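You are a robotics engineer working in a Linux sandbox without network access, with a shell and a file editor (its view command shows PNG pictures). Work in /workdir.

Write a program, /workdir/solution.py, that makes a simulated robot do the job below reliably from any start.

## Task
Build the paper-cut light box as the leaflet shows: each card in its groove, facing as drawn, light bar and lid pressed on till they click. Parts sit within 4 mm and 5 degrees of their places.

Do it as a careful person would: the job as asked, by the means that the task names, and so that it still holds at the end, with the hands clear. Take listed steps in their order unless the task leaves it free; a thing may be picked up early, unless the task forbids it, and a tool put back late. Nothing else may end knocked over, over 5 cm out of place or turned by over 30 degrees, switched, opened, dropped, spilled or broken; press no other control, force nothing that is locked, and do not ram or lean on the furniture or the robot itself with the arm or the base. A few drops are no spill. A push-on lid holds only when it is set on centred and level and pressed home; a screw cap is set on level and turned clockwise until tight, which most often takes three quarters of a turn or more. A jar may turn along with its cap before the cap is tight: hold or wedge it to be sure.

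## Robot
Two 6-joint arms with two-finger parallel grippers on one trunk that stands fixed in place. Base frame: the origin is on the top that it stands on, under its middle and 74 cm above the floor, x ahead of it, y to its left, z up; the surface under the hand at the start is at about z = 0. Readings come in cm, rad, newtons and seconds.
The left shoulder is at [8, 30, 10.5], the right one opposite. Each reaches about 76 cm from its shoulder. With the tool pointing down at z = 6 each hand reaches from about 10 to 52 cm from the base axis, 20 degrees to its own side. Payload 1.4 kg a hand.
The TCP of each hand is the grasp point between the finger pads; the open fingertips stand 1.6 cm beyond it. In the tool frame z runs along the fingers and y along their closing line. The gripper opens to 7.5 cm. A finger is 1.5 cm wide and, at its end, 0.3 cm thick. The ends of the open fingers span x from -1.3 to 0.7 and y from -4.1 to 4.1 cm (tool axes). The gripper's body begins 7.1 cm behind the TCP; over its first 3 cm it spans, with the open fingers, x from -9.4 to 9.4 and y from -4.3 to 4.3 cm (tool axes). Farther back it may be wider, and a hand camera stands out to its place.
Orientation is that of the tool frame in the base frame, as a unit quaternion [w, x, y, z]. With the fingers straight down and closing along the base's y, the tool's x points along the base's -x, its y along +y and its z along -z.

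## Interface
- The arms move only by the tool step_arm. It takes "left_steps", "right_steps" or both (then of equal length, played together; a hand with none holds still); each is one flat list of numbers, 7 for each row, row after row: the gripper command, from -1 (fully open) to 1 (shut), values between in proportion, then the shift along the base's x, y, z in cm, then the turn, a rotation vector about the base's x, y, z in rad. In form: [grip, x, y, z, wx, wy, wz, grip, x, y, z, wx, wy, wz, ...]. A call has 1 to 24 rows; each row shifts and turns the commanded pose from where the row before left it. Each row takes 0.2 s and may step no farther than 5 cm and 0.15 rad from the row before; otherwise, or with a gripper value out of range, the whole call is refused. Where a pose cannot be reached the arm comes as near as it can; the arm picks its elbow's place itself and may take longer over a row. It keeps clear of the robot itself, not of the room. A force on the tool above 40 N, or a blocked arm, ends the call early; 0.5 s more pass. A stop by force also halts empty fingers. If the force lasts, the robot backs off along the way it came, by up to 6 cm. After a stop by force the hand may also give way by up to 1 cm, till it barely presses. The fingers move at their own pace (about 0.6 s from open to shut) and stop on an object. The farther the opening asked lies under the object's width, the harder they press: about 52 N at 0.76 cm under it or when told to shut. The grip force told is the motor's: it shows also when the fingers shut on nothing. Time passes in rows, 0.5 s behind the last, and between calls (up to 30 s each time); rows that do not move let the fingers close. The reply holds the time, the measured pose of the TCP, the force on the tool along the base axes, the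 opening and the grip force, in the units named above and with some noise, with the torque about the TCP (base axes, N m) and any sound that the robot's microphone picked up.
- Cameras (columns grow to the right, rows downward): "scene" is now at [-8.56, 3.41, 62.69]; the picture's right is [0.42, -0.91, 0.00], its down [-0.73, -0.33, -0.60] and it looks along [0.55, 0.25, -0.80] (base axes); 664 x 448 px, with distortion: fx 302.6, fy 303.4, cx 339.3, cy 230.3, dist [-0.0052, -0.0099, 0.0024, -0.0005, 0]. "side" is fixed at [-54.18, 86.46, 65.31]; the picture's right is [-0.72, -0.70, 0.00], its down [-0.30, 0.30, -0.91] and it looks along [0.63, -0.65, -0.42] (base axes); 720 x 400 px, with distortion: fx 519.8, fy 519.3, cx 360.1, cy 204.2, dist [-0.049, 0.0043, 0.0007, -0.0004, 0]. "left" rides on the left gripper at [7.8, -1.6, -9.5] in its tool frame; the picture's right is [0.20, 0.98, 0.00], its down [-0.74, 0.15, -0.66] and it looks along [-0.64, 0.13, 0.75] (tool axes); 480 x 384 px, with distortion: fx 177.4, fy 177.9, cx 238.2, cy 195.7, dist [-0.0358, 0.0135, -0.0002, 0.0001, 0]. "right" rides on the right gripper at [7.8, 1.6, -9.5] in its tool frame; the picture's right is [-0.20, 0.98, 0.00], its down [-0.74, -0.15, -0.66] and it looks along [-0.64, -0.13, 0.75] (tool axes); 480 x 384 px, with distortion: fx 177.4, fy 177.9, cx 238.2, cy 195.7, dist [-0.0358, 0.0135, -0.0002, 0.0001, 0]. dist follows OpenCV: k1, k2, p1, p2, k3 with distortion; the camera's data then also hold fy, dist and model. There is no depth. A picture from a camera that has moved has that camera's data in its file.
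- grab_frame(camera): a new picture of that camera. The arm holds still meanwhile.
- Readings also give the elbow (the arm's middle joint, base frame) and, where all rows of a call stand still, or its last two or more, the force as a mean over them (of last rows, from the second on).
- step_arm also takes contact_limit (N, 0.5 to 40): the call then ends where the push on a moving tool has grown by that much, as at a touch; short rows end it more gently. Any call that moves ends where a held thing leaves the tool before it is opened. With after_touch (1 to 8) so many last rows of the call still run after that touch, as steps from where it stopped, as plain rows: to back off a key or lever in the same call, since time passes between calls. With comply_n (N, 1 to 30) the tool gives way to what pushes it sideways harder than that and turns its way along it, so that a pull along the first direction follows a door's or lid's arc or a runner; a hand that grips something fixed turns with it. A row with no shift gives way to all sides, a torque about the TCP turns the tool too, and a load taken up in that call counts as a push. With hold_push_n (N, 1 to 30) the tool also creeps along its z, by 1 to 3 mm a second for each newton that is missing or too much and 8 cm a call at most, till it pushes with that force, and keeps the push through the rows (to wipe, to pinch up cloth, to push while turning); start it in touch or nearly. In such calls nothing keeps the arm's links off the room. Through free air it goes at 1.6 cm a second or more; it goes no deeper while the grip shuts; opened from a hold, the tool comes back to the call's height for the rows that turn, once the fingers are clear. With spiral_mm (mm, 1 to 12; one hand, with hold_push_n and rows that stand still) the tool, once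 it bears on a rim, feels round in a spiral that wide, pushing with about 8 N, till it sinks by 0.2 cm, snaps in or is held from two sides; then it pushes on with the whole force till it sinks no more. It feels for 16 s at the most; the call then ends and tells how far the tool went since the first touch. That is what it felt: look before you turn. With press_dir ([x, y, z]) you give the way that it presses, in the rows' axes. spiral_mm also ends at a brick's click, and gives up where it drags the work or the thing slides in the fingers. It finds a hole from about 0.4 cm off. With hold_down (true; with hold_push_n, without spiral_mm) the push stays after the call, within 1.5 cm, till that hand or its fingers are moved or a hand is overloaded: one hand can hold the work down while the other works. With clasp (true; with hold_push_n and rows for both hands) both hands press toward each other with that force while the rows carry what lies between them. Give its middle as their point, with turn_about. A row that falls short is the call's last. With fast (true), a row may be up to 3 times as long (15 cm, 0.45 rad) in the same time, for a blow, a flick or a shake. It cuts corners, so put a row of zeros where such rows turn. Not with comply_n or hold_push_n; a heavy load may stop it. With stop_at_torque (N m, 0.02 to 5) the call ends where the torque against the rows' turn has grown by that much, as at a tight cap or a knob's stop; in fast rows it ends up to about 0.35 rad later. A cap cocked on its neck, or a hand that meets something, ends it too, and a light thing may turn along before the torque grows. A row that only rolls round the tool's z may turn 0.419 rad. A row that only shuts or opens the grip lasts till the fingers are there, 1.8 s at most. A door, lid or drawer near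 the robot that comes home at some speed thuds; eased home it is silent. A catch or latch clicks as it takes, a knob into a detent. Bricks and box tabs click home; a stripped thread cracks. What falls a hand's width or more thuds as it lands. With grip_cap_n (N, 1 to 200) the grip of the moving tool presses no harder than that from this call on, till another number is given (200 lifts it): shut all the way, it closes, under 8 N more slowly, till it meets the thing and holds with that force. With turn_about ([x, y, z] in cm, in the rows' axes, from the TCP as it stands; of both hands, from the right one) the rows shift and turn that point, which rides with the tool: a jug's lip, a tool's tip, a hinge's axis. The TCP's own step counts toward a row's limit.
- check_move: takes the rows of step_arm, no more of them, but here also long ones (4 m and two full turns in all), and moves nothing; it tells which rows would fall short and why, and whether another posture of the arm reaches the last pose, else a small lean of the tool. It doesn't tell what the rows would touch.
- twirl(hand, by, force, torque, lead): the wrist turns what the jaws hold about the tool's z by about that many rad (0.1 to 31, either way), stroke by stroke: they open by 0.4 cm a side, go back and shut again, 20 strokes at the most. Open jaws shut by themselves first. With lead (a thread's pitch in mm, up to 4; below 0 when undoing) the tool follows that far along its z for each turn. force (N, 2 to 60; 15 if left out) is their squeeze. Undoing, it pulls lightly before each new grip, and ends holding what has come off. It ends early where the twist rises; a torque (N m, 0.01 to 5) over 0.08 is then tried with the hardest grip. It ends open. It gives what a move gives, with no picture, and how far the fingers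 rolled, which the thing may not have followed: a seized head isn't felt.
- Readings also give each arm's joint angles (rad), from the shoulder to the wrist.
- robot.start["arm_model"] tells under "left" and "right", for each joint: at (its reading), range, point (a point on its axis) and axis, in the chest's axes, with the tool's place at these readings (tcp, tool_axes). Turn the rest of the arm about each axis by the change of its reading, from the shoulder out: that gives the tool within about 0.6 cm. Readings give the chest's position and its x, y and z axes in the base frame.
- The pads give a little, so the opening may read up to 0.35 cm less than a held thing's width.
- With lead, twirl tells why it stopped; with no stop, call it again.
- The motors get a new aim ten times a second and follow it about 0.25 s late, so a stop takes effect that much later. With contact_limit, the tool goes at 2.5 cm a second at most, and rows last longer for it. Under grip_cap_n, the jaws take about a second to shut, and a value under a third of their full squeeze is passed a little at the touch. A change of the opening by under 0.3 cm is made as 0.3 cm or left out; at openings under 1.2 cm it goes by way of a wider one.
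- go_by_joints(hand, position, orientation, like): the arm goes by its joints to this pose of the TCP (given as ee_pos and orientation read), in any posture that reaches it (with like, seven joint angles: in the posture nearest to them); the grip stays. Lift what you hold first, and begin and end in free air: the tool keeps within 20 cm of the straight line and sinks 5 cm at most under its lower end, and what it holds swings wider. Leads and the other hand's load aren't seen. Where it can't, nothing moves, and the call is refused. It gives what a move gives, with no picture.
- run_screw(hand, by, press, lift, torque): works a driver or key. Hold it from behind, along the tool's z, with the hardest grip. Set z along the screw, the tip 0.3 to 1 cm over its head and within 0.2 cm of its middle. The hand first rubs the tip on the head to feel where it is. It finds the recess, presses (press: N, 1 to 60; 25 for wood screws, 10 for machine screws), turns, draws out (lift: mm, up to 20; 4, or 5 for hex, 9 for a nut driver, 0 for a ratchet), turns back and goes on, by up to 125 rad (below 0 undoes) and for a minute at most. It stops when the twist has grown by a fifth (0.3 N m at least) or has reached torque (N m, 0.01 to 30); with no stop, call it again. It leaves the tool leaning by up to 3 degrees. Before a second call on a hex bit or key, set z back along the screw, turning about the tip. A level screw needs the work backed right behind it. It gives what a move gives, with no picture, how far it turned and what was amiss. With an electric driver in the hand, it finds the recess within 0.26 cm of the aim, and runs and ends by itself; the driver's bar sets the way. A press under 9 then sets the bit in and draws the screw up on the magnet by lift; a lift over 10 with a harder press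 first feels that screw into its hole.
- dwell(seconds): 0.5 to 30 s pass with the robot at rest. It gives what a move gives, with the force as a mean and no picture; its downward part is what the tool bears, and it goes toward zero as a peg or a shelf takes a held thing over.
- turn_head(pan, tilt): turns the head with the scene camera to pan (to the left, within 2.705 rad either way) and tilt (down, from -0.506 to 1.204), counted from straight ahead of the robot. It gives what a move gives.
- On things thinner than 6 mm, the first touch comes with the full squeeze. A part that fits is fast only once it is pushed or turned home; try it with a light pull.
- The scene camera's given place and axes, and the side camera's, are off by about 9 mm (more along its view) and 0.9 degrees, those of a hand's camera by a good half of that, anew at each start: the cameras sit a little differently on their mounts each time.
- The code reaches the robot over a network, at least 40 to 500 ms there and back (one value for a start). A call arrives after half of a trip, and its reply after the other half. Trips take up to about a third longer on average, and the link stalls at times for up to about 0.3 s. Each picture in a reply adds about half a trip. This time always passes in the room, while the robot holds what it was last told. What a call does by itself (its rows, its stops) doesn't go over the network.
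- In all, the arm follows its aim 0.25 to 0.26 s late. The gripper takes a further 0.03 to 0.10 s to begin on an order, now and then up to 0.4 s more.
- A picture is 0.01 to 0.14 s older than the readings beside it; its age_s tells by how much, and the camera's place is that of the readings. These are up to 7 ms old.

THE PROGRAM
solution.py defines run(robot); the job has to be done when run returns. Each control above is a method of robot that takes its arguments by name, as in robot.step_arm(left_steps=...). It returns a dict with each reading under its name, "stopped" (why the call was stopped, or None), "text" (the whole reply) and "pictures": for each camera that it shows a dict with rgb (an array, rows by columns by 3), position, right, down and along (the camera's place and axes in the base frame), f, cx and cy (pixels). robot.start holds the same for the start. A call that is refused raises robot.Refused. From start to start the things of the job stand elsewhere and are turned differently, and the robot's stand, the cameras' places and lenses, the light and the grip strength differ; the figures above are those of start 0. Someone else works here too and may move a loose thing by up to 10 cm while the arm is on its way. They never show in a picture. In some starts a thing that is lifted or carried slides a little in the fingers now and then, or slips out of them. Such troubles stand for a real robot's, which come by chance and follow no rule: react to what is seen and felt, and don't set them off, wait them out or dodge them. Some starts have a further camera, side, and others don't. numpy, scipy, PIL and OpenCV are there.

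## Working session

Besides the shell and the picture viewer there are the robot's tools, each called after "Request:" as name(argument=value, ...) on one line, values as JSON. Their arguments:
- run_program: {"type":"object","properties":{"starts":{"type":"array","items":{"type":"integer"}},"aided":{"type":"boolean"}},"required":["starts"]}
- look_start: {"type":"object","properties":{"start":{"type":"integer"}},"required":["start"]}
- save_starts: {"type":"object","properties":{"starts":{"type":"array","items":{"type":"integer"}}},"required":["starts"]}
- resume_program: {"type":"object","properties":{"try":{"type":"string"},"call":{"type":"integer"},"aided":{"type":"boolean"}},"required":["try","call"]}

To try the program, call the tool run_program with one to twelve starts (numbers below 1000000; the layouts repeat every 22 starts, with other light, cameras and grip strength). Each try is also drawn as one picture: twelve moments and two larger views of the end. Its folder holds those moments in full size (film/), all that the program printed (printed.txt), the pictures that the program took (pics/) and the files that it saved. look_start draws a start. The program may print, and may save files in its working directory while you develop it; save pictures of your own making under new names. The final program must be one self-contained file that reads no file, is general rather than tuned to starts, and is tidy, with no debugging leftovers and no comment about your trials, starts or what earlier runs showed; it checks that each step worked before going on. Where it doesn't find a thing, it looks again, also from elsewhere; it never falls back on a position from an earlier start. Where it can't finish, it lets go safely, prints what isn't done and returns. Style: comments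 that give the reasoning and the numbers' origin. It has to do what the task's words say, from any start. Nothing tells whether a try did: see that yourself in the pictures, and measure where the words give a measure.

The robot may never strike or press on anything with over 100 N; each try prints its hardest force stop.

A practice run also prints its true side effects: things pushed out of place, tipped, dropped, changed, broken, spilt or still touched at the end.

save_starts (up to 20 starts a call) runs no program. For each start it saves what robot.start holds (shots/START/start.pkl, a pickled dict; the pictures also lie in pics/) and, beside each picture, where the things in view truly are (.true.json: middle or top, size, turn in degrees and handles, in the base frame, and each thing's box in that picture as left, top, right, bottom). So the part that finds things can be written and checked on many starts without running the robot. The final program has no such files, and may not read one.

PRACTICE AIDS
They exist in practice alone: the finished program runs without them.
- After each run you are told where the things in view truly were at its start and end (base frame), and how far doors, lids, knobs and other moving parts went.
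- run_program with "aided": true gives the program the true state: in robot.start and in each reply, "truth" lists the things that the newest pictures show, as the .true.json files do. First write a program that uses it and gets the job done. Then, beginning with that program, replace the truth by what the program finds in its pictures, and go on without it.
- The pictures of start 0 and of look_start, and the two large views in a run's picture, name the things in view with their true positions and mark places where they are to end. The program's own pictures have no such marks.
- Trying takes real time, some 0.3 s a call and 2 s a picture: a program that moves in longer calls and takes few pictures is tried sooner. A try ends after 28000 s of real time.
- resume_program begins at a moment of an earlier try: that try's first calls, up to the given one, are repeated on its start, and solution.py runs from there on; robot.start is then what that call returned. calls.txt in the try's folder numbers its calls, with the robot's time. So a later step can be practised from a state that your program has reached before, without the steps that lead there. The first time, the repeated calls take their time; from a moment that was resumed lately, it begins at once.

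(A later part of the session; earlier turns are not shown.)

Request:
run_program(starts=[198,199,200,201,202,203,204,205,206,207,208,209])

```text
start 198: the program ran to its end; ended at 796 s after 443 calls; force stops 0; side effects: none; picture: runs/022_start198/film.png
truly, at the start (base frame, cm): scalloped mount middle [27.3, 33.5, 5.9], turned -90.0 degrees; grass layer middle [32.4, 33.5, 5.9], turned -90.0 degrees; owl layer middle [18.3, -7.5, 5.9], turned -90.0 degrees; tree layer middle [22.8, 33.5, 5.9], turned -90.0 degrees; fir layer middle [28.2, -7.5, 5.9], turned -90.0 degrees; hill layer middle [23.4, -7.5, 5.9], turned -90.0 degrees; sky layer middle [37.0, 33.5, 5.9], turned -90.0 degrees; battery light bar middle [17.7, 32.1, 1.7], turned -86.0 degrees; light box lid middle [38.7, -7.4, 2.4], turned -89.0 degrees; washi tape roll middle [42.9, -41.0, 1.7], turned -90.0 degrees; pink page frame middle [27.5, -29.5, 1.9], turned -90.0 degrees; light box case middle [25.0, 13.0, 6.2], turned -90.0 degrees; sequin pot middle [42.9, -49.0, 2.0], turned -90.0 degrees; teal cover front middle [26.9, -46.9, 3.3], turned to 12.0 degrees (shut 90.0, open 0.0); light box leaflet middle [59.5, 14.9, 13.3], turned -90.0 degrees; teal cover spine middle [26.9, -54.8, 1.9], turned to -0.0 degrees (shut 90.0, open 0.0)
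truly, at the end (base frame, cm): scalloped mount middle [19.3, 13.1, 6.3], turned -90.0 degrees; grass layer middle [20.6, 13.1, 6.3], turned -90.0 degrees; owl layer middle [21.8, 13.2, 6.3], turned -90.0 degrees; tree layer middle [23.1, 13.1, 6.3], turned -90.0 degrees; fir layer middle [24.4, 13.0, 6.3], turned -90.0 degrees; hill layer middle [25.8, 13.2, 6.3], turned -90.0 degrees; sky layer middle [27.0, 13.0, 6.3], turned -90.0 degrees; battery light bar middle [28.8, 13.1, 10.4], turned 90.0 degrees; light box lid middle [24.9, 13.1, 12.2], turned -90.0 degrees; pink page frame middle [27.5, -29.5, 1.9], turned -90.0 degrees; washi tape roll middle [42.9, -41.0, 1.7], turned -90.0 degrees; light box case middle [24.9, 13.1, 6.2], turned -90.0 degrees; teal cover front middle [26.9, -46.9, 3.3], turned to 12.0 degrees (shut 90.0, open 0.0); sequin pot middle [42.9, -49.0, 2.0], turned -90.0 degrees; light box leaflet middle [59.5, 14.9, 13.3], turned -90.0 degrees; teal cover spine middle [26.9, -54.8, 1.9], turned to -0.0 degrees (shut 90.0, open 0.0)
truly, parts that move: teal cover front turns from 90 (shut) to 0 (open) degrees: 12 at the start, 12 to 12 on the way, 12 at the end; teal cover spine turns from 90 (shut) to 0 (open) degrees: -0 at the start, -0 to -0 on the way, -0 at the end
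The light box is built.

start 199: the program ran to its end; ended at 657 s after 420 calls; force stops 0; side effects: none; picture: runs/022_start199/film.png
truly, at the start (base frame, cm): scalloped mount middle [27.3, 33.5, 5.9], turned -90.0 degrees; grass layer middle [32.4, 33.5, 5.9], turned -90.0 degrees; owl layer middle [18.3, -7.5, 5.9], turned -90.0 degrees; tree layer middle [22.8, 33.5, 5.9], turned -90.0 degrees; fir layer middle [28.2, -7.5, 5.9], turned -90.0 degrees; hill layer middle [23.4, -7.5, 5.9], turned -90.0 degrees; sky layer middle [37.0, 33.5, 5.9], turned -90.0 degrees; battery light bar middle [19.8, 33.2, 1.7], turned -87.0 degrees; light box lid middle [39.4, -4.7, 2.4], turned -93.0 degrees; washi tape roll middle [42.9, -41.0, 1.7], turned -90.0 degrees; pink page frame middle [27.5, -29.5, 1.9], turned -90.0 degrees; sequin pot middle [42.9, -49.0, 2.0], turned -90.0 degrees; light box case middle [25.0, 13.0, 6.2], turned -90.0 degrees; teal cover front middle [26.9, -46.9, 3.3], turned to 12.0 degrees (shut 90.0, open 0.0); light box leaflet middle [58.6, 13.0, 13.3], turned -90.0 degrees; teal cover spine middle [26.9, -54.8, 1.9], turned to -0.0 degrees (shut 90.0, open 0.0)
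truly, at the end (base frame, cm): scalloped mount middle [19.2, 13.1, 6.3], turned -90.0 degrees; grass layer middle [20.6, 13.2, 6.3], turned -90.0 degrees; owl layer middle [21.9, 13.2, 6.3], turned -90.0 degrees; tree layer middle [23.1, 13.2, 6.3], turned -90.0 degrees; fir layer middle [24.5, 13.1, 6.3], turned -90.0 degrees; hill layer middle [25.8, 13.0, 6.3], turned -90.0 degrees; sky layer middle [27.1, 13.1, 6.3], turned -90.0 degrees; battery light bar middle [28.9, 13.1, 10.4], turned 90.0 degrees; light box lid middle [25.0, 13.1, 12.2], turned -90.0 degrees; pink page frame middle [27.5, -29.5, 1.9], turned -90.0 degrees; washi tape roll middle [42.9, -41.0, 1.7], turned -90.0 degrees; light box case middle [25.0, 13.1, 6.2], turned -90.0 degrees; teal cover front middle [26.9, -46.9, 3.3], turned to 12.0 degrees (shut 90.0, open 0.0); sequin pot middle [42.9, -49.0, 2.0], turned -90.0 degrees; light box leaflet middle [58.6, 13.0, 13.3], turned -90.0 degrees; teal cover spine middle [26.9, -54.8, 1.9], turned to -0.0 degrees (shut 90.0, open 0.0)
truly, parts that move: teal cover front turns from 90 (shut) to 0 (open) degrees: 12 at the start, 12 to 12 on the way, 12 at the end; teal cover spine turns from 90 (shut) to 0 (open) degrees: -0 at the start, -0 to -0 on the way, -0 at the end
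The light box is built.

start 200: the program ran to its end; ended at 626 s after 446 calls; force stops 0; side effects: none; picture: runs/022_start200/film.png
truly, at the start (base frame, cm): scalloped mount middle [27.3, 28.5, 5.9], turned -90.0 degrees; grass layer middle [32.4, 28.5, 5.9], turned -90.0 degrees; owl layer middle [18.3, -12.5, 5.9], turned -90.0 degrees; tree layer middle [22.8, 28.5, 5.9], turned -90.0 degrees; fir layer middle [28.2, -12.5, 5.9], turned -90.0 degrees; hill layer middle [23.4, -12.5, 5.9], turned -90.0 degrees; sky layer middle [37.0, 28.5, 5.9], turned -90.0 degrees; battery light bar middle [16.6, 26.8, 1.7], turned 93.0 degrees; light box lid middle [39.2, -10.4, 2.4], turned -89.0 degrees; pink page frame middle [27.5, -34.5, 1.9], turned -90.0 degrees; washi tape roll middle [42.9, -46.0, 1.7], turned -90.0 degrees; light box case middle [25.0, 8.0, 6.2], turned -90.0 degrees; sequin pot middle [42.9, -54.0, 2.0], turned -90.0 degrees; teal cover front middle [26.9, -51.9, 3.3], turned to 12.0 degrees (shut 90.0, open 0.0); light box leaflet middle [59.1, 6.7, 13.3], turned -89.0 degrees; teal cover spine middle [26.9, -59.8, 1.9], turned to -0.0 degrees (shut 90.0, open 0.0)
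truly, at the end (base frame, cm): scalloped mount middle [19.3, 8.2, 6.3], turned -90.0 degrees; grass layer middle [20.5, 8.1, 6.3], turned -90.0 degrees; owl layer middle [21.9, 8.2, 6.3], turned -90.0 degrees; tree layer middle [23.1, 8.2, 6.3], turned -90.0 degrees; fir layer middle [24.5, 8.1, 6.3], turned -90.0 degrees; hill layer middle [25.7, 8.1, 6.3], turned -90.0 degrees; sky layer middle [27.0, 8.1, 6.3], turned -90.0 degrees; battery light bar middle [28.8, 8.1, 10.4], turned 90.0 degrees; light box lid middle [24.9, 8.1, 12.2], turned -90.0 degrees; pink page frame middle [27.5, -34.5, 1.9], turned -90.0 degrees; washi tape roll middle [42.9, -46.0, 1.7], turned -90.0 degrees; light box case middle [24.9, 8.1, 6.2], turned -90.0 degrees; teal cover front middle [26.9, -51.9, 3.3], turned to 12.0 degrees (shut 90.0, open 0.0); sequin pot middle [42.9, -54.0, 2.0], turned -90.0 degrees; light box leaflet middle [59.1, 6.7, 13.3], turned -89.0 degrees; teal cover spine middle [26.9, -59.8, 1.9], turned to -0.0 degrees (shut 90.0, open 0.0)
truly, parts that move: teal cover front turns from 90 (shut) to 0 (open) degrees: 12 at the start, 12 to 12 on the way, 12 at the end; teal cover spine turns from 90 (shut) to 0 (open) degrees: -0 at the start, -0 to -0 on the way, -0 at the end
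Trying again, as the left arm stopped in row 10 (left hand): the held thing left the tool.
The light box is built.

start 201: the program ran to its end; ended at 785 s after 461 calls; force stops 0; side effects: none; picture: runs/022_start201/film.png
truly, at the start (base frame, cm): scalloped mount middle [27.3, 33.5, 5.9], turned -90.0 degrees; grass layer middle [32.4, 33.5, 5.9], turned -90.0 degrees; owl layer middle [18.3, -7.5, 5.9], turned -90.0 degrees; tree layer middle [22.8, 33.5, 5.9], turned -90.0 degrees; fir layer middle [28.2, -7.5, 5.9], turned -90.0 degrees; hill layer middle [23.4, -7.5, 5.9], turned -90.0 degrees; sky layer middle [37.0, 33.5, 5.9], turned -90.0 degrees; battery light bar middle [17.6, 43.3, 1.7], turned 113.0 degrees; light box lid middle [39.7, -7.0, 2.4], turned -91.0 degrees; washi tape roll middle [42.9, -41.0, 1.7], turned -90.0 degrees; pink page frame middle [27.5, -29.5, 1.9], turned -90.0 degrees; sequin pot middle [42.9, -49.0, 2.0], turned -90.0 degrees; light box case middle [25.0, 13.0, 6.2], turned -90.0 degrees; teal cover front middle [26.9, -46.9, 3.3], turned to 12.0 degrees (shut 90.0, open 0.0); light box leaflet middle [59.5, 11.0, 13.3], turned -89.0 degrees; teal cover spine middle [26.9, -54.8, 1.9], turned to -0.0 degrees (shut 90.0, open 0.0)
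truly, at the end (base frame, cm): scalloped mount middle [19.3, 13.1, 6.3], turned -90.0 degrees; grass layer middle [20.6, 13.0, 6.3], turned -90.0 degrees; owl layer middle [21.9, 13.1, 6.3], turned -90.0 degrees; tree layer middle [23.2, 13.0, 6.3], turned -90.0 degrees; fir layer middle [24.5, 13.1, 6.3], turned -90.0 degrees; hill layer middle [25.8, 13.1, 6.3], turned -90.0 degrees; sky layer middle [27.1, 13.1, 6.3], turned -90.0 degrees; battery light bar middle [28.9, 13.1, 10.4], turned -90.0 degrees; light box lid middle [25.0, 13.1, 12.2], turned -90.0 degrees; pink page frame middle [27.5, -29.5, 1.9], turned -90.0 degrees; washi tape roll middle [42.9, -41.0, 1.7], turned -90.0 degrees; light box case middle [25.0, 13.1, 6.2], turned -90.0 degrees; teal cover front middle [26.9, -46.9, 3.3], turned to 12.0 degrees (shut 90.0, open 0.0); sequin pot middle [42.9, -49.0, 2.0], turned -90.0 degrees; light box leaflet middle [59.5, 11.0, 13.3], turned -89.0 degrees; teal cover spine middle [26.9, -54.8, 1.9], turned to -0.0 degrees (shut 90.0, open 0.0)
truly, parts that move: teal cover front turns from 90 (shut) to 0 (open) degrees: 12 at the start, 12 to 12 on the way, 12 at the end; teal cover spine turns from 90 (shut) to 0 (open) degrees: -0 at the start, -0 to -0 on the way, -0 at the end
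The light box is built.

start 202: the program ran to its end; ended at 696 s after 473 calls; force stops 0; side effects: none; picture: runs/022_start202/film.png
truly, at the start (base frame, cm): scalloped mount middle [27.3, 33.5, 5.9], turned -90.0 degrees; grass layer middle [32.4, 33.5, 5.9], turned -90.0 degrees; owl layer middle [18.3, -7.5, 5.9], turned -90.0 degrees; tree layer middle [22.8, 33.5, 5.9], turned -90.0 degrees; fir layer middle [28.2, -7.5, 5.9], turned -90.0 degrees; hill layer middle [23.4, -7.5, 5.9], turned -90.0 degrees; sky layer middle [37.0, 33.5, 5.9], turned -90.0 degrees; battery light bar middle [17.6, 39.1, 1.7], turned 73.0 degrees; light box lid middle [39.0, -6.6, 2.4], turned -85.0 degrees; washi tape roll middle [42.9, -41.0, 1.7], turned -90.0 degrees; pink page frame middle [27.5, -29.5, 1.9], turned -90.0 degrees; sequin pot middle [42.9, -49.0, 2.0], turned -90.0 degrees; light box case middle [25.0, 13.0, 6.2], turned -90.0 degrees; teal cover front middle [26.9, -46.9, 3.3], turned to 12.0 degrees (shut 90.0, open 0.0); light box leaflet middle [58.8, 10.6, 13.3], turned -89.0 degrees; teal cover spine middle [26.9, -54.8, 1.9], turned to -0.0 degrees (shut 90.0, open 0.0)
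truly, at the end (base frame, cm): scalloped mount middle [19.3, 13.1, 6.3], turned -89.0 degrees; grass layer middle [20.6, 13.0, 6.3], turned -89.0 degrees; owl layer middle [21.9, 13.1, 6.3], turned -89.0 degrees; tree layer middle [23.2, 13.1, 6.3], turned -89.0 degrees; fir layer middle [24.5, 13.1, 6.3], turned -89.0 degrees; sky layer middle [27.1, 13.1, 6.3], turned -90.0 degrees; battery light bar middle [28.9, 13.0, 10.4], turned -90.0 degrees; light box lid middle [25.0, 13.0, 12.2], turned -89.0 degrees; pink page frame middle [27.5, -29.5, 1.9], turned -90.0 degrees; washi tape roll middle [42.9, -41.0, 1.7], turned -90.0 degrees; light box case middle [25.0, 13.0, 6.2], turned -89.0 degrees; teal cover front middle [26.9, -46.9, 3.3], turned to 12.0 degrees (shut 90.0, open 0.0); sequin pot middle [42.9, -49.0, 2.0], turned -90.0 degrees; light box leaflet middle [59.0, 10.6, 13.3], turned -88.0 degrees; teal cover spine middle [26.9, -54.8, 1.9], turned to -0.0 degrees (shut 90.0, open 0.0); book box project board middle [31.5, -58.0, 0.9], turned -90.0 degrees
truly, parts that move: teal cover front turns from 90 (shut) to 0 (open) degrees: 12 at the start, 12 to 12 on the way, 12 at the end; teal cover spine turns from 90 (shut) to 0 (open) degrees: -0 at the start, -0 to -0 on the way, -0 at the end
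Trying again, as the left arm stopped in row 9 (left hand): the held thing left the tool.
Trying again, as a pose is out of the left arm's reach.
The light box is built.

start 203: the program ran to its end; ended at 633 s after 396 calls; force stops 0; side effects: none; picture: runs/022_start203/film.png
truly, at the start (base frame, cm): scalloped mount middle [27.3, 33.5, 5.9], turned -90.0 degrees; grass layer middle [32.4, 33.5, 5.9], turned -90.0 degrees; owl layer middle [18.3, -7.5, 5.9], turned -90.0 degrees; tree layer middle [22.8, 33.5, 5.9], turned -90.0 degrees; fir layer middle [28.2, -7.5, 5.9], turned -90.0 degrees; hill layer middle [23.4, -7.5, 5.9], turned -90.0 degrees; sky layer middle [37.0, 33.5, 5.9], turned -90.0 degrees; battery light bar middle [45.0, 34.1, 1.7], turned 76.0 degrees; light box lid middle [37.5, -5.6, 2.4], turned -90.0 degrees; washi tape roll middle [42.9, -41.0, 1.7], turned -90.0 degrees; pink page frame middle [27.5, -29.5, 1.9], turned -90.0 degrees; light box case middle [25.0, 13.0, 6.2], turned -90.0 degrees; sequin pot middle [42.9, -49.0, 2.0], turned -90.0 degrees; teal cover front middle [26.9, -46.9, 3.3], turned to 12.0 degrees (shut 90.0, open 0.0); light box leaflet middle [59.2, 14.2, 13.3], turned -89.0 degrees; teal cover spine middle [26.9, -54.8, 1.9], turned to -0.0 degrees (shut 90.0, open 0.0)
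truly, at the end (base frame, cm): scalloped mount middle [19.3, 13.1, 6.3], turned -90.0 degrees; grass layer middle [20.6, 13.1, 6.3], turned -90.0 degrees; owl layer middle [21.9, 13.1, 6.3], turned -90.0 degrees; tree layer middle [23.1, 13.1, 6.3], turned -90.0 degrees; fir layer middle [24.4, 13.0, 6.3], turned -90.0 degrees; hill layer middle [25.8, 13.1, 6.3], turned -90.0 degrees; sky layer middle [27.0, 13.1, 6.3], turned -90.0 degrees; battery light bar middle [28.9, 13.0, 10.4], turned -90.0 degrees; light box lid middle [25.0, 13.0, 12.2], turned -90.0 degrees; pink page frame middle [27.5, -29.5, 1.9], turned -90.0 degrees; washi tape roll middle [42.9, -41.0, 1.7], turned -90.0 degrees; light box case middle [25.0, 13.0, 6.2], turned -90.0 degrees; teal cover front middle [26.9, -46.9, 3.3], turned to 12.0 degrees (shut 90.0, open 0.0); sequin pot middle [42.9, -49.0, 2.0], turned -90.0 degrees; light box leaflet middle [59.2, 14.2, 13.3], turned -89.0 degrees; teal cover spine middle [26.9, -54.8, 1.9], turned to -0.0 degrees (shut 90.0, open 0.0)
truly, parts that move: teal cover front turns from 90 (shut) to 0 (open) degrees: 12 at the start, 12 to 12 on the way, 12 at the end; teal cover spine turns from 90 (shut) to 0 (open) degrees: -0 at the start, -0 to -0 on the way, -0 at the end
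The light box is built.

start 204: the program ran to its end; ended at 589 s after 400 calls; force stops 0; side effects: none; picture: runs/022_start204/film.png
truly, at the start (base frame, cm): scalloped mount middle [27.3, 33.5, 5.9], turned -90.0 degrees; grass layer middle [32.4, 33.5, 5.9], turned -90.0 degrees; owl layer middle [18.3, -7.5, 5.9], turned -90.0 degrees; tree layer middle [22.8, 33.5, 5.9], turned -90.0 degrees; fir layer middle [28.2, -7.5, 5.9], turned -90.0 degrees; hill layer middle [23.4, -7.5, 5.9], turned -90.0 degrees; sky layer middle [37.0, 33.5, 5.9], turned -90.0 degrees; battery light bar middle [40.8, 40.9, 1.7], turned 80.0 degrees; light box lid middle [39.0, -5.8, 2.4], turned -94.0 degrees; washi tape roll middle [42.9, -41.0, 1.7], turned -90.0 degrees; pink page frame middle [27.5, -29.5, 1.9], turned -90.0 degrees; sequin pot middle [42.9, -49.0, 2.0], turned -90.0 degrees; light box case middle [25.0, 13.0, 6.2], turned -90.0 degrees; teal cover front middle [26.9, -46.9, 3.3], turned to 12.0 degrees (shut 90.0, open 0.0); light box leaflet middle [59.7, 12.9, 13.3], turned -90.0 degrees; teal cover spine middle [26.9, -54.8, 1.9], turned to -0.0 degrees (shut 90.0, open 0.0)
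truly, at the end (base frame, cm): scalloped mount middle [19.2, 13.2, 6.3], turned -90.0 degrees; grass layer middle [20.6, 13.1, 6.3], turned -90.0 degrees; owl layer middle [21.8, 13.2, 6.3], turned -90.0 degrees; tree layer middle [23.1, 13.1, 6.3], turned -90.0 degrees; fir layer middle [24.4, 13.1, 6.3], turned -90.0 degrees; hill layer middle [25.7, 13.1, 6.3], turned -90.0 degrees; sky layer middle [27.0, 13.1, 6.3], turned -90.0 degrees; battery light bar middle [28.8, 13.1, 10.4], turned -90.0 degrees; light box lid middle [24.9, 13.1, 12.2], turned -90.0 degrees; pink page frame middle [27.5, -29.5, 1.9], turned -90.0 degrees; washi tape roll middle [42.9, -41.0, 1.7], turned -90.0 degrees; light box case middle [24.9, 13.1, 6.2], turned -90.0 degrees; teal cover front middle [26.9, -46.9, 3.3], turned to 12.0 degrees (shut 90.0, open 0.0); sequin pot middle [42.9, -49.0, 2.0], turned -90.0 degrees; light box leaflet middle [59.7, 12.9, 13.3], turned -90.0 degrees; teal cover spine middle [26.9, -54.8, 1.9], turned to -0.0 degrees (shut 90.0, open 0.0)
truly, parts that move: teal cover front turns from 90 (shut) to 0 (open) degrees: 12 at the start, 12 to 12 on the way, 12 at the end; teal cover spine turns from 90 (shut) to 0 (open) degrees: -0 at the start, -0 to -0 on the way, -0 at the end
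The light box is built.

start 205: the program ran to its end; ended at 550 s after 401 calls; force stops 0; side effects: none; picture: runs/022_start205/film.png
truly, at the start (base frame, cm): scalloped mount middle [27.3, 28.5, 5.9], turned -90.0 degrees; grass layer middle [32.4, 28.5, 5.9], turned -90.0 degrees; owl layer middle [18.3, -12.5, 5.9], turned -90.0 degrees; tree layer middle [22.8, 28.5, 5.9], turned -90.0 degrees; fir layer middle [28.2, -12.5, 5.9], turned -90.0 degrees; hill layer middle [23.4, -12.5, 5.9], turned -90.0 degrees; sky layer middle [37.0, 28.5, 5.9], turned -90.0 degrees; battery light bar middle [41.2, 17.5, 1.7], turned -85.0 degrees; light box lid middle [37.6, -10.9, 2.4], turned -87.0 degrees; pink page frame middle [27.5, -34.5, 1.9], turned -90.0 degrees; washi tape roll middle [42.9, -46.0, 1.7], turned -90.0 degrees; light box case middle [25.0, 8.0, 6.2], turned -90.0 degrees; sequin pot middle [42.9, -54.0, 2.0], turned -90.0 degrees; teal cover front middle [26.9, -51.9, 3.3], turned to 12.0 degrees (shut 90.0, open 0.0); light box leaflet middle [59.4, 7.1, 13.3], turned -90.0 degrees; teal cover spine middle [26.9, -59.8, 1.9], turned to -0.0 degrees (shut 90.0, open 0.0)
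truly, at the end (base frame, cm): scalloped mount middle [19.3, 8.1, 6.3], turned -90.0 degrees; grass layer middle [20.6, 8.2, 6.3], turned -90.0 degrees; owl layer middle [21.8, 8.1, 6.3], turned -90.0 degrees; tree layer middle [23.2, 8.1, 6.3], turned -90.0 degrees; fir layer middle [24.4, 8.1, 6.3], turned -90.0 degrees; hill layer middle [25.7, 8.1, 6.3], turned -90.0 degrees; sky layer middle [27.0, 8.1, 6.3], turned -90.0 degrees; battery light bar middle [28.8, 8.1, 10.4], turned -90.0 degrees; light box lid middle [24.9, 8.1, 12.2], turned -90.0 degrees; pink page frame middle [27.5, -34.5, 1.9], turned -90.0 degrees; washi tape roll middle [42.9, -46.0, 1.7], turned -90.0 degrees; teal cover front middle [26.9, -51.9, 3.3], turned to 12.0 degrees (shut 90.0, open 0.0); light box case middle [24.9, 8.1, 6.2], turned -90.0 degrees; sequin pot middle [42.9, -54.0, 2.0], turned -90.0 degrees; light box leaflet middle [59.4, 7.1, 13.3], turned -90.0 degrees; teal cover spine middle [26.9, -59.8, 1.9], turned to -0.0 degrees (shut 90.0, open 0.0)
truly, parts that move: teal cover front turns from 90 (shut) to 0 (open) degrees: 12 at the start, 12 to 12 on the way, 12 at the end; teal cover spine turns from 90 (shut) to 0 (open) degrees: -0 at the start, -0 to -0 on the way, -0 at the end
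The light box is built.

start 206: the program ran to its end; ended at 526 s after 372 calls; force stops 0; side effects: none; picture: runs/022_start206/film.png
truly, at the start (base frame, cm): scalloped mount middle [27.3, 33.5, 5.9], turned -90.0 degrees; grass layer middle [32.4, 33.5, 5.9], turned -90.0 degrees; owl layer middle [18.3, -7.5, 5.9], turned -90.0 degrees; tree layer middle [22.8, 33.5, 5.9], turned -90.0 degrees; fir layer middle [28.2, -7.5, 5.9], turned -90.0 degrees; hill layer middle [23.4, -7.5, 5.9], turned -90.0 degrees; sky layer middle [37.0, 33.5, 5.9], turned -90.0 degrees; battery light bar middle [18.1, 33.2, 1.7], turned -82.0 degrees; light box lid middle [37.3, -6.4, 2.4], turned -89.0 degrees; washi tape roll middle [42.9, -41.0, 1.7], turned -90.0 degrees; pink page frame middle [27.5, -29.5, 1.9], turned -90.0 degrees; sequin pot middle [42.9, -49.0, 2.0], turned -90.0 degrees; light box case middle [25.0, 13.0, 6.2], turned -90.0 degrees; teal cover front middle [26.9, -46.9, 3.3], turned to 12.0 degrees (shut 90.0, open 0.0); teal cover spine middle [26.9, -54.8, 1.9], turned to -0.0 degrees (shut 90.0, open 0.0); light box leaflet middle [59.0, 3.3, 13.3], turned -91.0 degrees
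truly, at the end (base frame, cm): scalloped mount middle [19.3, 13.1, 6.3], turned -90.0 degrees; grass layer middle [20.6, 13.1, 6.3], turned -90.0 degrees; owl layer middle [21.9, 13.1, 6.3], turned -90.0 degrees; tree layer middle [23.2, 13.1, 6.3], turned -90.0 degrees; fir layer middle [24.5, 13.1, 6.3], turned -90.0 degrees; hill layer middle [25.7, 13.1, 6.3], turned -90.0 degrees; sky layer middle [27.1, 13.1, 6.3], turned -90.0 degrees; battery light bar middle [28.9, 13.0, 10.4], turned 90.0 degrees; light box lid middle [25.0, 13.0, 12.2], turned -90.0 degrees; pink page frame middle [27.5, -29.5, 1.9], turned -90.0 degrees; washi tape roll middle [42.9, -41.0, 1.7], turned -90.0 degrees; light box case middle [25.0, 13.0, 6.2], turned -90.0 degrees; teal cover front middle [26.9, -46.9, 3.3], turned to 12.0 degrees (shut 90.0, open 0.0); sequin pot middle [42.9, -49.0, 2.0], turned -90.0 degrees; teal cover spine middle [26.9, -54.8, 1.9], turned to -0.0 degrees (shut 90.0, open 0.0); book box project board middle [31.5, -58.0, 0.9], turned -90.0 degrees
truly, parts that move: teal cover front turns from 90 (shut) to 0 (open) degrees: 12 at the start, 12 to 12 on the way, 12 at the end; teal cover spine turns from 90 (shut) to 0 (open) degrees: -0 at the start, -0 to -0 on the way, -0 at the end
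The light box is built.

start 207: the program ran to its end; ended at 634 s after 411 calls; force stops 0; side effects: none; picture: runs/022_start207/film.png
truly, at the start (base frame, cm): scalloped mount middle [27.3, 33.5, 5.9], turned -90.0 degrees; grass layer middle [32.4, 33.5, 5.9], turned -90.0 degrees; owl layer middle [18.3, -7.5, 5.9], turned -90.0 degrees; tree layer middle [22.8, 33.5, 5.9], turned -90.0 degrees; fir layer middle [28.2, -7.5, 5.9], turned -90.0 degrees; hill layer middle [23.4, -7.5, 5.9], turned -90.0 degrees; sky layer middle [37.0, 33.5, 5.9], turned -90.0 degrees; battery light bar middle [19.3, 40.6, 1.7], turned -89.0 degrees; light box lid middle [39.1, -7.5, 2.4], turned -90.0 degrees; pink page frame middle [27.5, -29.5, 1.9], turned -90.0 degrees; washi tape roll middle [42.9, -41.0, 1.7], turned -90.0 degrees; sequin pot middle [42.9, -49.0, 2.0], turned -90.0 degrees; light box case middle [25.0, 13.0, 6.2], turned -90.0 degrees; teal cover front middle [26.9, -46.9, 3.3], turned to 12.0 degrees (shut 90.0, open 0.0); light box leaflet middle [58.6, 13.0, 13.3], turned -90.0 degrees; teal cover spine middle [26.9, -54.8, 1.9], turned to -0.0 degrees (shut 90.0, open 0.0)
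truly, at the end (base frame, cm): scalloped mount middle [19.3, 13.2, 6.3], turned -90.0 degrees; grass layer middle [20.6, 13.1, 6.3], turned -90.0 degrees; owl layer middle [21.9, 13.1, 6.3], turned -90.0 degrees; tree layer middle [23.2, 13.1, 6.3], turned -90.0 degrees; fir layer middle [24.5, 13.1, 6.3], turned -90.0 degrees; hill layer middle [25.7, 13.1, 6.3], turned -90.0 degrees; sky layer middle [27.0, 13.1, 6.3], turned -90.0 degrees; battery light bar middle [28.9, 13.0, 10.4], turned 90.0 degrees; light box lid middle [25.0, 13.0, 12.2], turned -90.0 degrees; pink page frame middle [27.5, -29.5, 1.9], turned -90.0 degrees; washi tape roll middle [42.9, -41.0, 1.7], turned -90.0 degrees; light box case middle [25.0, 13.0, 6.2], turned -90.0 degrees; teal cover front middle [26.9, -46.9, 3.3], turned to 12.0 degrees (shut 90.0, open 0.0); sequin pot middle [42.9, -49.0, 2.0], turned -90.0 degrees; light box leaflet middle [58.6, 13.0, 13.3], turned -90.0 degrees; teal cover spine middle [26.9, -54.8, 1.9], turned to -0.0 degrees (shut 90.0, open 0.0)
truly, parts that move: teal cover front turns from 90 (shut) to 0 (open) degrees: 12 at the start, 12 to 12 on the way, 12 at the end; teal cover spine turns from 90 (shut) to 0 (open) degrees: -0 at the start, -0 to -0 on the way, -0 at the end
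The light box is built.

start 208: the program ran to its end; ended at 744 s after 450 calls; force stops 0; side effects: none; picture: runs/022_start208/film.png
truly, at the start (base frame, cm): scalloped mount middle [27.3, 33.5, 5.9], turned -90.0 degrees; grass layer middle [32.4, 33.5, 5.9], turned -90.0 degrees; owl layer middle [18.3, -7.5, 5.9], turned -90.0 degrees; tree layer middle [22.8, 33.5, 5.9], turned -90.0 degrees; fir layer middle [28.2, -7.5, 5.9], turned -90.0 degrees; hill layer middle [23.4, -7.5, 5.9], turned -90.0 degrees; sky layer middle [37.0, 33.5, 5.9], turned -90.0 degrees; battery light bar middle [38.3, 15.0, 1.7], turned -85.0 degrees; light box lid middle [39.1, -7.5, 2.4], turned -90.0 degrees; washi tape roll middle [42.9, -41.0, 1.7], turned -90.0 degrees; pink page frame middle [27.5, -29.5, 1.9], turned -90.0 degrees; light box leaflet middle [59.4, 17.6, 13.3], turned -90.0 degrees; sequin pot middle [42.9, -49.0, 2.0], turned -90.0 degrees; light box case middle [25.0, 13.0, 6.2], turned -90.0 degrees; teal cover front middle [26.9, -46.9, 3.3], turned to 12.0 degrees (shut 90.0, open 0.0); teal cover spine middle [26.9, -54.8, 1.9], turned to -0.0 degrees (shut 90.0, open 0.0)
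truly, at the end (base frame, cm): scalloped mount middle [19.3, 13.1, 6.3], turned -90.0 degrees; grass layer middle [20.5, 13.1, 6.3], turned -90.0 degrees; owl layer middle [21.8, 13.1, 6.3], turned -90.0 degrees; tree layer middle [23.1, 13.1, 6.3], turned -90.0 degrees; fir layer middle [24.4, 13.1, 6.3], turned -90.0 degrees; hill layer middle [25.8, 13.1, 6.3], turned -90.0 degrees; sky layer middle [27.0, 13.2, 6.3], turned -90.0 degrees; battery light bar middle [28.8, 13.1, 10.4], turned -90.0 degrees; light box lid middle [24.9, 13.1, 12.2], turned -90.0 degrees; pink page frame middle [27.5, -29.5, 1.9], turned -90.0 degrees; washi tape roll middle [42.9, -41.0, 1.7], turned -90.0 degrees; light box case middle [24.9, 13.1, 6.2], turned -90.0 degrees; teal cover front middle [26.9, -46.9, 3.3], turned to 12.0 degrees (shut 90.0, open 0.0); light box leaflet middle [59.4, 17.6, 13.3], turned -90.0 degrees; sequin pot middle [42.9, -49.0, 2.0], turned -90.0 degrees; teal cover spine middle [26.9, -54.8, 1.9], turned to -0.0 degrees (shut 90.0, open 0.0)
truly, parts that move: teal cover front turns from 90 (shut) to 0 (open) degrees: 12 at the start, 12 to 12 on the way, 12 at the end; teal cover spine turns from 90 (shut) to 0 (open) degrees: -0 at the start, -0 to -0 on the way, -0 at the end
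Trying again, as the fir stays 0.4 cm off its way.
The light box is built.

start 209: the program ran to its end; ended at 622 s after 427 calls; force stops 0; side effects: none; picture: runs/022_start209/film.png
truly, at the start (base frame, cm): scalloped mount middle [27.3, 33.5, 5.9], turned -90.0 degrees; grass layer middle [32.4, 33.5, 5.9], turned -90.0 degrees; owl layer middle [18.3, -7.5, 5.9], turned -90.0 degrees; tree layer middle [22.8, 33.5, 5.9], turned -90.0 degrees; fir layer middle [28.2, -7.5, 5.9], turned -90.0 degrees; hill layer middle [23.4, -7.5, 5.9], turned -90.0 degrees; sky layer middle [37.0, 33.5, 5.9], turned -90.0 degrees; battery light bar middle [26.0, 23.7, 1.7], turned 4.0 degrees; light box lid middle [38.4, -6.2, 2.4], turned -89.0 degrees; washi tape roll middle [42.9, -41.0, 1.7], turned -90.0 degrees; pink page frame middle [27.5, -29.5, 1.9], turned -90.0 degrees; sequin pot middle [42.9, -49.0, 2.0], turned -90.0 degrees; light box case middle [25.0, 13.0, 6.2], turned -90.0 degrees; light box leaflet middle [59.5, 15.1, 13.3], turned -90.0 degrees; teal cover front middle [26.9, -46.9, 3.3], turned to 12.0 degrees (shut 90.0, open 0.0); teal cover spine middle [26.9, -54.8, 1.9], turned to -0.0 degrees (shut 90.0, open 0.0)
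truly, at the end (base frame, cm): scalloped mount middle [19.3, 13.1, 6.3], turned -90.0 degrees; grass layer middle [20.5, 13.1, 6.3], turned -90.0 degrees; owl layer middle [21.8, 13.1, 6.3], turned -90.0 degrees; tree layer middle [23.1, 13.1, 6.3], turned -90.0 degrees; fir layer middle [24.4, 13.1, 6.3], turned -90.0 degrees; hill layer middle [25.7, 13.1, 6.3], turned -90.0 degrees; sky layer middle [27.0, 13.1, 6.3], turned -90.0 degrees; battery light bar middle [28.8, 13.0, 10.4], turned -90.0 degrees; light box lid middle [24.9, 13.0, 12.2], turned -90.0 degrees; pink page frame middle [27.5, -29.5, 1.9], turned -90.0 degrees; washi tape roll middle [42.9, -41.0, 1.7], turned -90.0 degrees; light box case middle [24.9, 13.0, 6.2], turned -90.0 degrees; teal cover front middle [26.9, -46.9, 3.3], turned to 12.0 degrees (shut 90.0, open 0.0); sequin pot middle [42.9, -49.0, 2.0], turned -90.0 degrees; light box leaflet middle [59.5, 15.1, 13.3], turned -90.0 degrees; teal cover spine middle [26.9, -54.8, 1.9], turned to -0.0 degrees (shut 90.0, open 0.0)
truly, parts that move: teal cover front turns from 90 (shut) to 0 (open) degrees: 12 at the start, 12 to 12 on the way, 12 at the end; teal cover spine turns from 90 (shut) to 0 (open) degrees: -0 at the start, -0 to -0 on the way, -0 at the end
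The light box is built.
```

```bash
cd /workdir; for s in 200 202; do echo "== $s"; grep -n -i "left the\|stopped\|thud" runs/022_start$s/calls.txt | cut -c1-200; done; sed -n 1,6p runs/022_start202/calls.txt | cut -c1-200; ls runs/022_start202/pics | grep png | head -60 | tr '\n' ' '
```

```text
== 200
== 202
1 2.5 s step_arm
2 3.9 s step_arm
3 6.3 s step_arm
4 7.7 s step_arm
5 8.9 s turn_head
6 9.0 s grab_frame
000_left.png 000_right.png 000_scene.png 000_side.png 007_scene.png 010_left.png 012_left.png 016_right.png 019_right.png 022_scene.png 025_left.png 028_left.png 031_left.png 035_left.png 038_left.png 040_left.png 045_left.png 046_scene.png 054_left.png 055_scene.png 057_left.png 058_scene.png 062_left.png 066_left.png 068_left.png 070_left.png 075_left.png 076_scene.png 080_left.png 081_scene.png 083_left.png 084_scene.png 086_left.png 087_scene.png 089_left.png 090_scene.png 093_left.png 094_scene.png 096_left.png 097_scene.png 100_left.png 101_scene.png 103_left.png 104_scene.png 113_left.png 115_scene.png 118_left.png 120_left.png 123_left.png 127_left.png 128_scene.png 130_left.png 131_scene.png 133_left.png 134_scene.png 136_left.png 137_scene.png 140_left.png 141_scene.png 144_left.png 
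```

View /workdir/runs/022_start202/film.png

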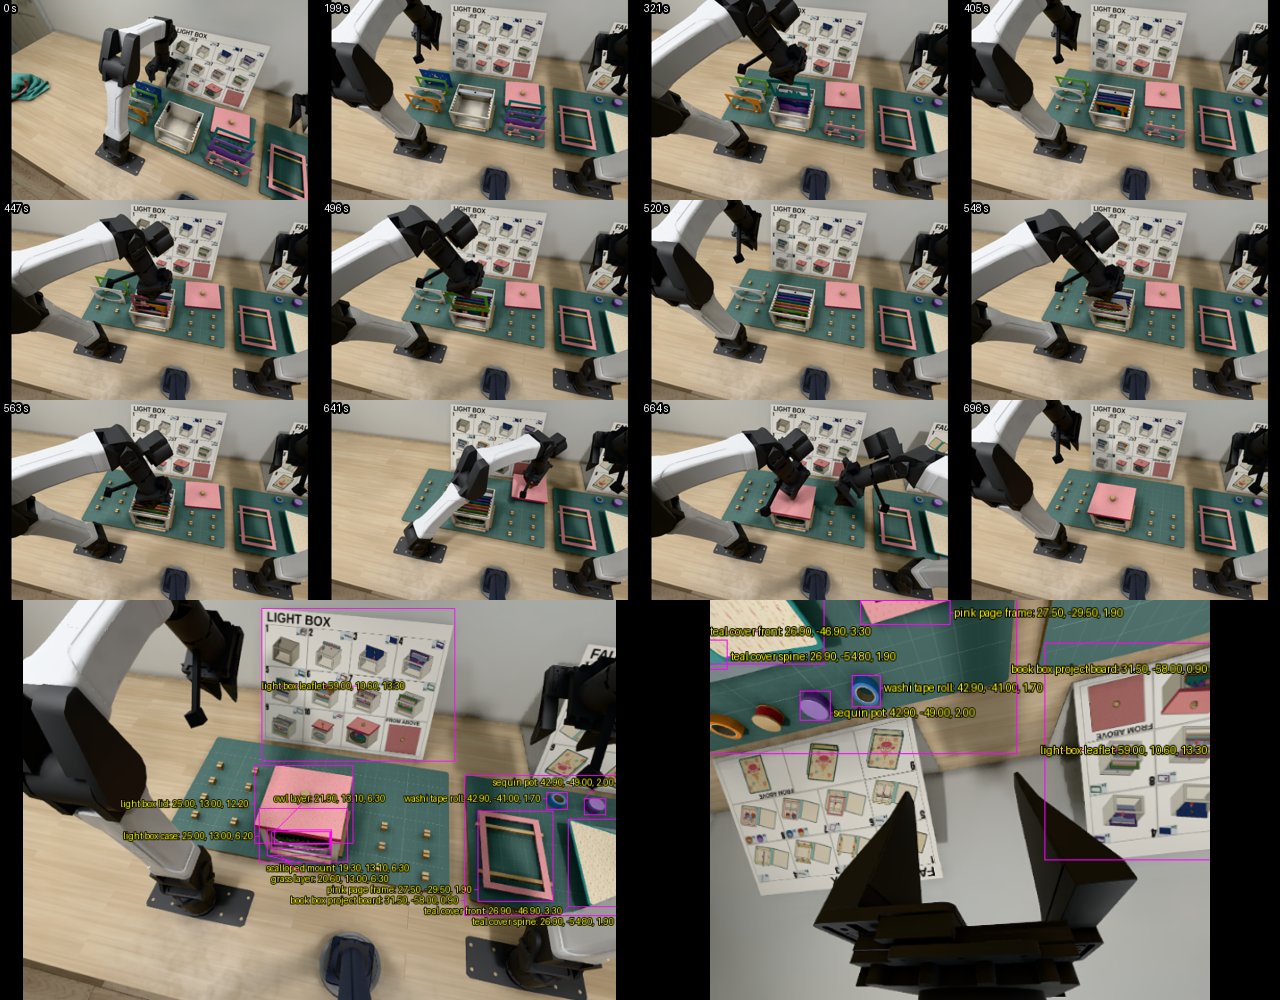

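```bash
cd /workdir; cat mont.py | head -20; P=runs/022_start202/pics; python3 mont.py v/a.png 3 0.8 $P/022_scene.png $P/046_scene.png $P/055_scene.png $P/058_scene.png $P/076_scene.png $P/081_scene.png; sed -n 17,62p runs/022_start202/calls.txt | tr '\n' ';'; echo; ls runs/022_start200/pics | grep png | head -44 | tr '\n' ' '; echo; ls $P | grep png | tail -75 | tr '\n' ' '
```

```text
import sys,cv2,numpy as np,os
# usage: mont.py out cols scale [rot] files...
out,cols,sc=sys.argv[1],int(sys.argv[2]),float(sys.argv[3]); fs=sys.argv[4:]
rot=False
if fs[0]=='rot': rot=True; fs=fs[1:]
ims=[]
for f in fs:
    i=cv2.imread(f)
    if rot: i=i[::-1,::-1].copy()
    i=cv2.resize(i,None,fx=sc,fy=sc,interpolation=cv2.INTER_CUBIC if sc>1 else cv2.INTER_AREA)
    cv2.putText(i,os.path.basename(f)[:-4],(4,14),0,0.5,(0,255,255),1); ims.append(i)
H=max(i.shape[0] for i in ims);W=max(i.shape[1] for i in ims)
rows=(len(ims)+cols-1)//cols
M=np.zeros((rows*H,cols*W,3),np.uint8)
for k,i in enumerate(ims): M[k//cols*H:k//cols*H+i.shape[0],k%cols*W:k%cols*W+i.shape[1]]=i
cv2.imwrite(out,M)
17 61.7 s grab_frame;18 68.5 s step_arm;19 68.5 s grab_frame;20 76.8 s step_arm;21 76.9 s grab_frame;22 83.0 s step_arm;23 83.1 s grab_frame;24 90.4 s step_arm;25 95.3 s step_arm;26 95.4 s grab_frame;27 96.9 s step_arm;28 97.0 s grab_frame;29 98.7 s step_arm;30 98.8 s grab_frame;31 100.1 s step_arm;32 101.5 s step_arm;33 103.7 s step_arm;34 103.7 s grab_frame;35 104.0 s grab_frame;36 112.0 s step_arm;37 117.4 s step_arm;38 122.9 s step_arm;39 124.7 s step_arm;40 126.5 s step_arm;41 126.5 s grab_frame;42 126.8 s grab_frame;43 128.7 s step_arm;44 128.8 s grab_frame;45 129.0 s grab_frame;46 131.1 s step_arm;47 132.4 s step_arm;48 135.2 s step_arm;49 135.3 s grab_frame;50 137.3 s step_arm;51 138.7 s step_arm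;52 138.8 s grab_frame;53 140.5 s step_arm;54 140.6 s grab_frame;55 142.3 s step_arm;56 142.4 s grab_frame;57 143.9 s step_arm;58 145.3 s step_arm;59 147.9 s step_arm;60 148.0 s grab_frame;61 148.3 s grab_frame;62 154.1 s step_arm;
000_left.png 000_right.png 000_scene.png 000_side.png 007_scene.png 010_left.png 012_left.png 016_right.png 019_right.png 021_scene.png 025_left.png 027_left.png 029_left.png 034_left.png 035_scene.png 040_left.png 041_scene.png 043_left.png 044_scene.png 049_left.png 052_left.png 055_left.png 057_left.png 062_left.png 063_scene.png 065_left.png 066_scene.png 068_left.png 069_scene.png 072_left.png 073_scene.png 076_left.png 077_scene.png 079_left.png 080_scene.png 089_left.png 092_scene.png 095_left.png 098_left.png 100_left.png 104_left.png 105_scene.png 107_left.png 108_scene.png 
351_left.png 352_scene.png 354_left.png 355_scene.png 357_left.png 358_scene.png 361_left.png 362_scene.png 364_left.png 365_scene.png 367_left.png 368_scene.png 371_left.png 372_scene.png 374_scene.png 377_left.png 379_left.png 381_left.png 385_left.png 386_scene.png 388_left.png 389_scene.png 391_left.png 392_scene.png 395_left.png 396_scene.png 399_left.png 400_scene.png 402_left.png 403_scene.png 405_left.png 406_scene.png 409_left.png 410_scene.png 412_scene.png 415_left.png 417_left.png 419_left.png 423_left.png 424_scene.png 425_right.png 430_scene.png 433_left.png 436_scene.png 439_left.png 441_left.png 443_left.png 445_left.png 447_left.png 449_left.png 453_left.png 454_scene.png 455_right.png 458_left.png 459_scene.png 460_right.png 462_left.png 463_scene.png 464_right.png 466_left.png 467_scene.png 468_right.png 470_left.png 471_scene.png 472_right.png 474_left.png 475_scene.png 476_right.png 478_left.png 479_scene.png 480_right.png 482_left.png 483_scene.png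 484_right.png 491_left.png 
```

View /workdir/v/a.png

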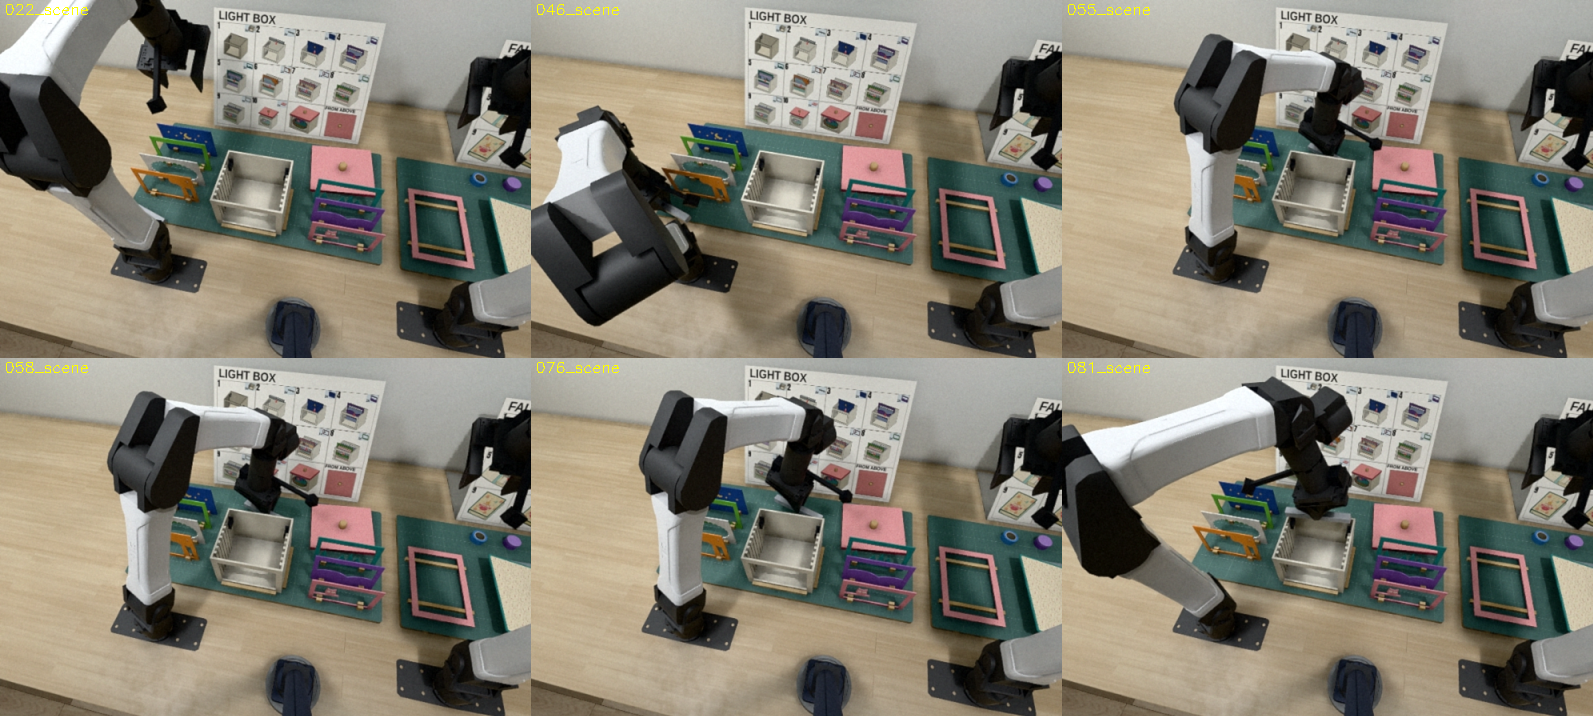

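```bash
cd /workdir; P=runs/022_start202/pics; python3 mont.py v/a.png 3 0.8 $P/412_scene.png $P/424_scene.png $P/430_scene.png $P/433_left.png $P/449_left.png $P/454_scene.png; ls runs/022_start200/pics | grep png | tail -45 | tr '\n' ' '
```

```text
372_scene.png 375_left.png 376_scene.png 378_left.png 379_scene.png 381_left.png 382_scene.png 385_left.png 386_scene.png 388_scene.png 391_left.png 393_left.png 395_left.png 397_left.png 399_left.png 407_scene.png 410_left.png 412_left.png 414_left.png 416_left.png 418_left.png 420_left.png 422_left.png 427_left.png 428_scene.png 429_right.png 432_left.png 433_scene.png 434_right.png 436_left.png 437_scene.png 438_right.png 440_left.png 441_scene.png 442_right.png 444_left.png 445_scene.png 446_right.png 448_left.png 449_scene.png 450_right.png 452_left.png 453_scene.png 454_right.png 461_left.png 
```

View /workdir/v/a.png

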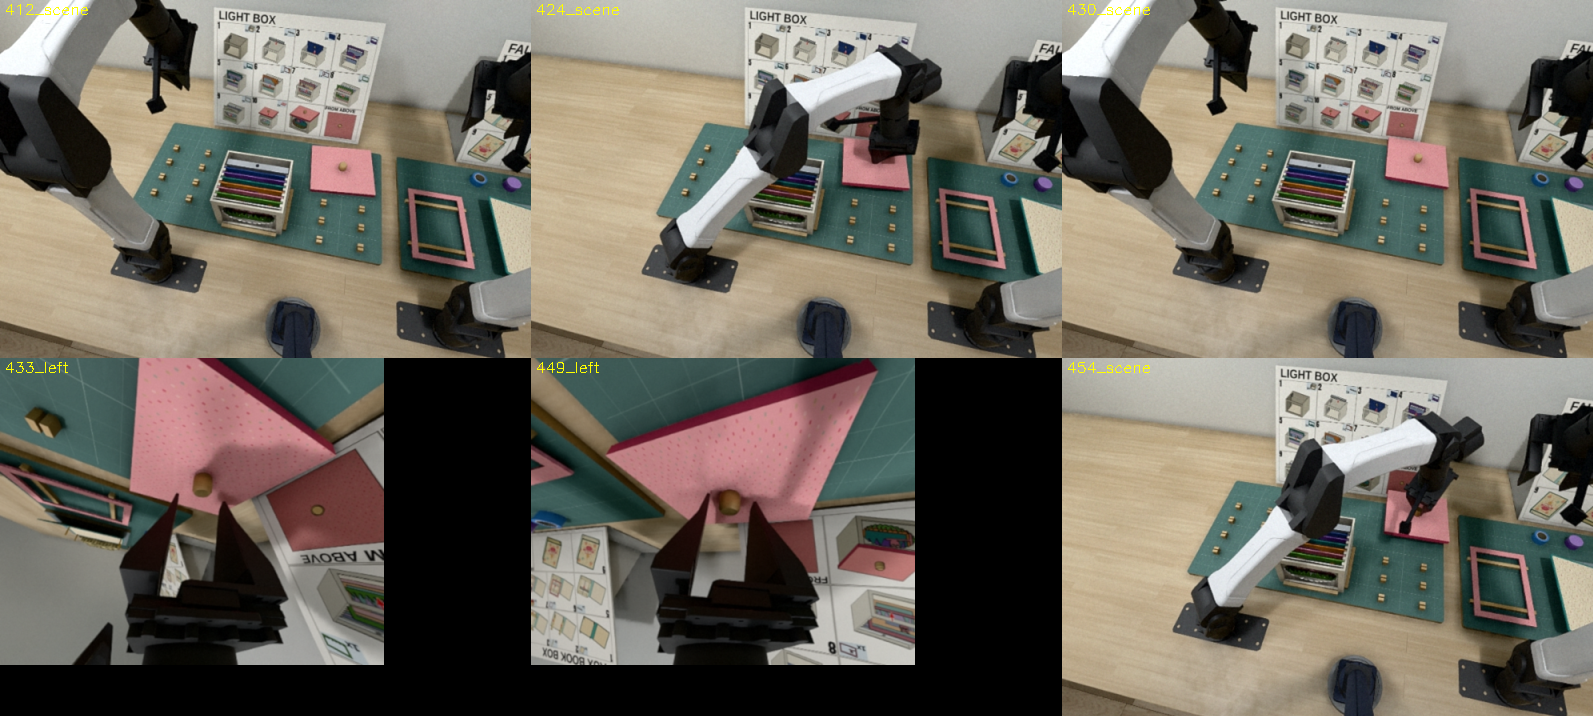

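```bash
cd /workdir; cmp solution.py final_v4.py && echo same
```

```text
same
```

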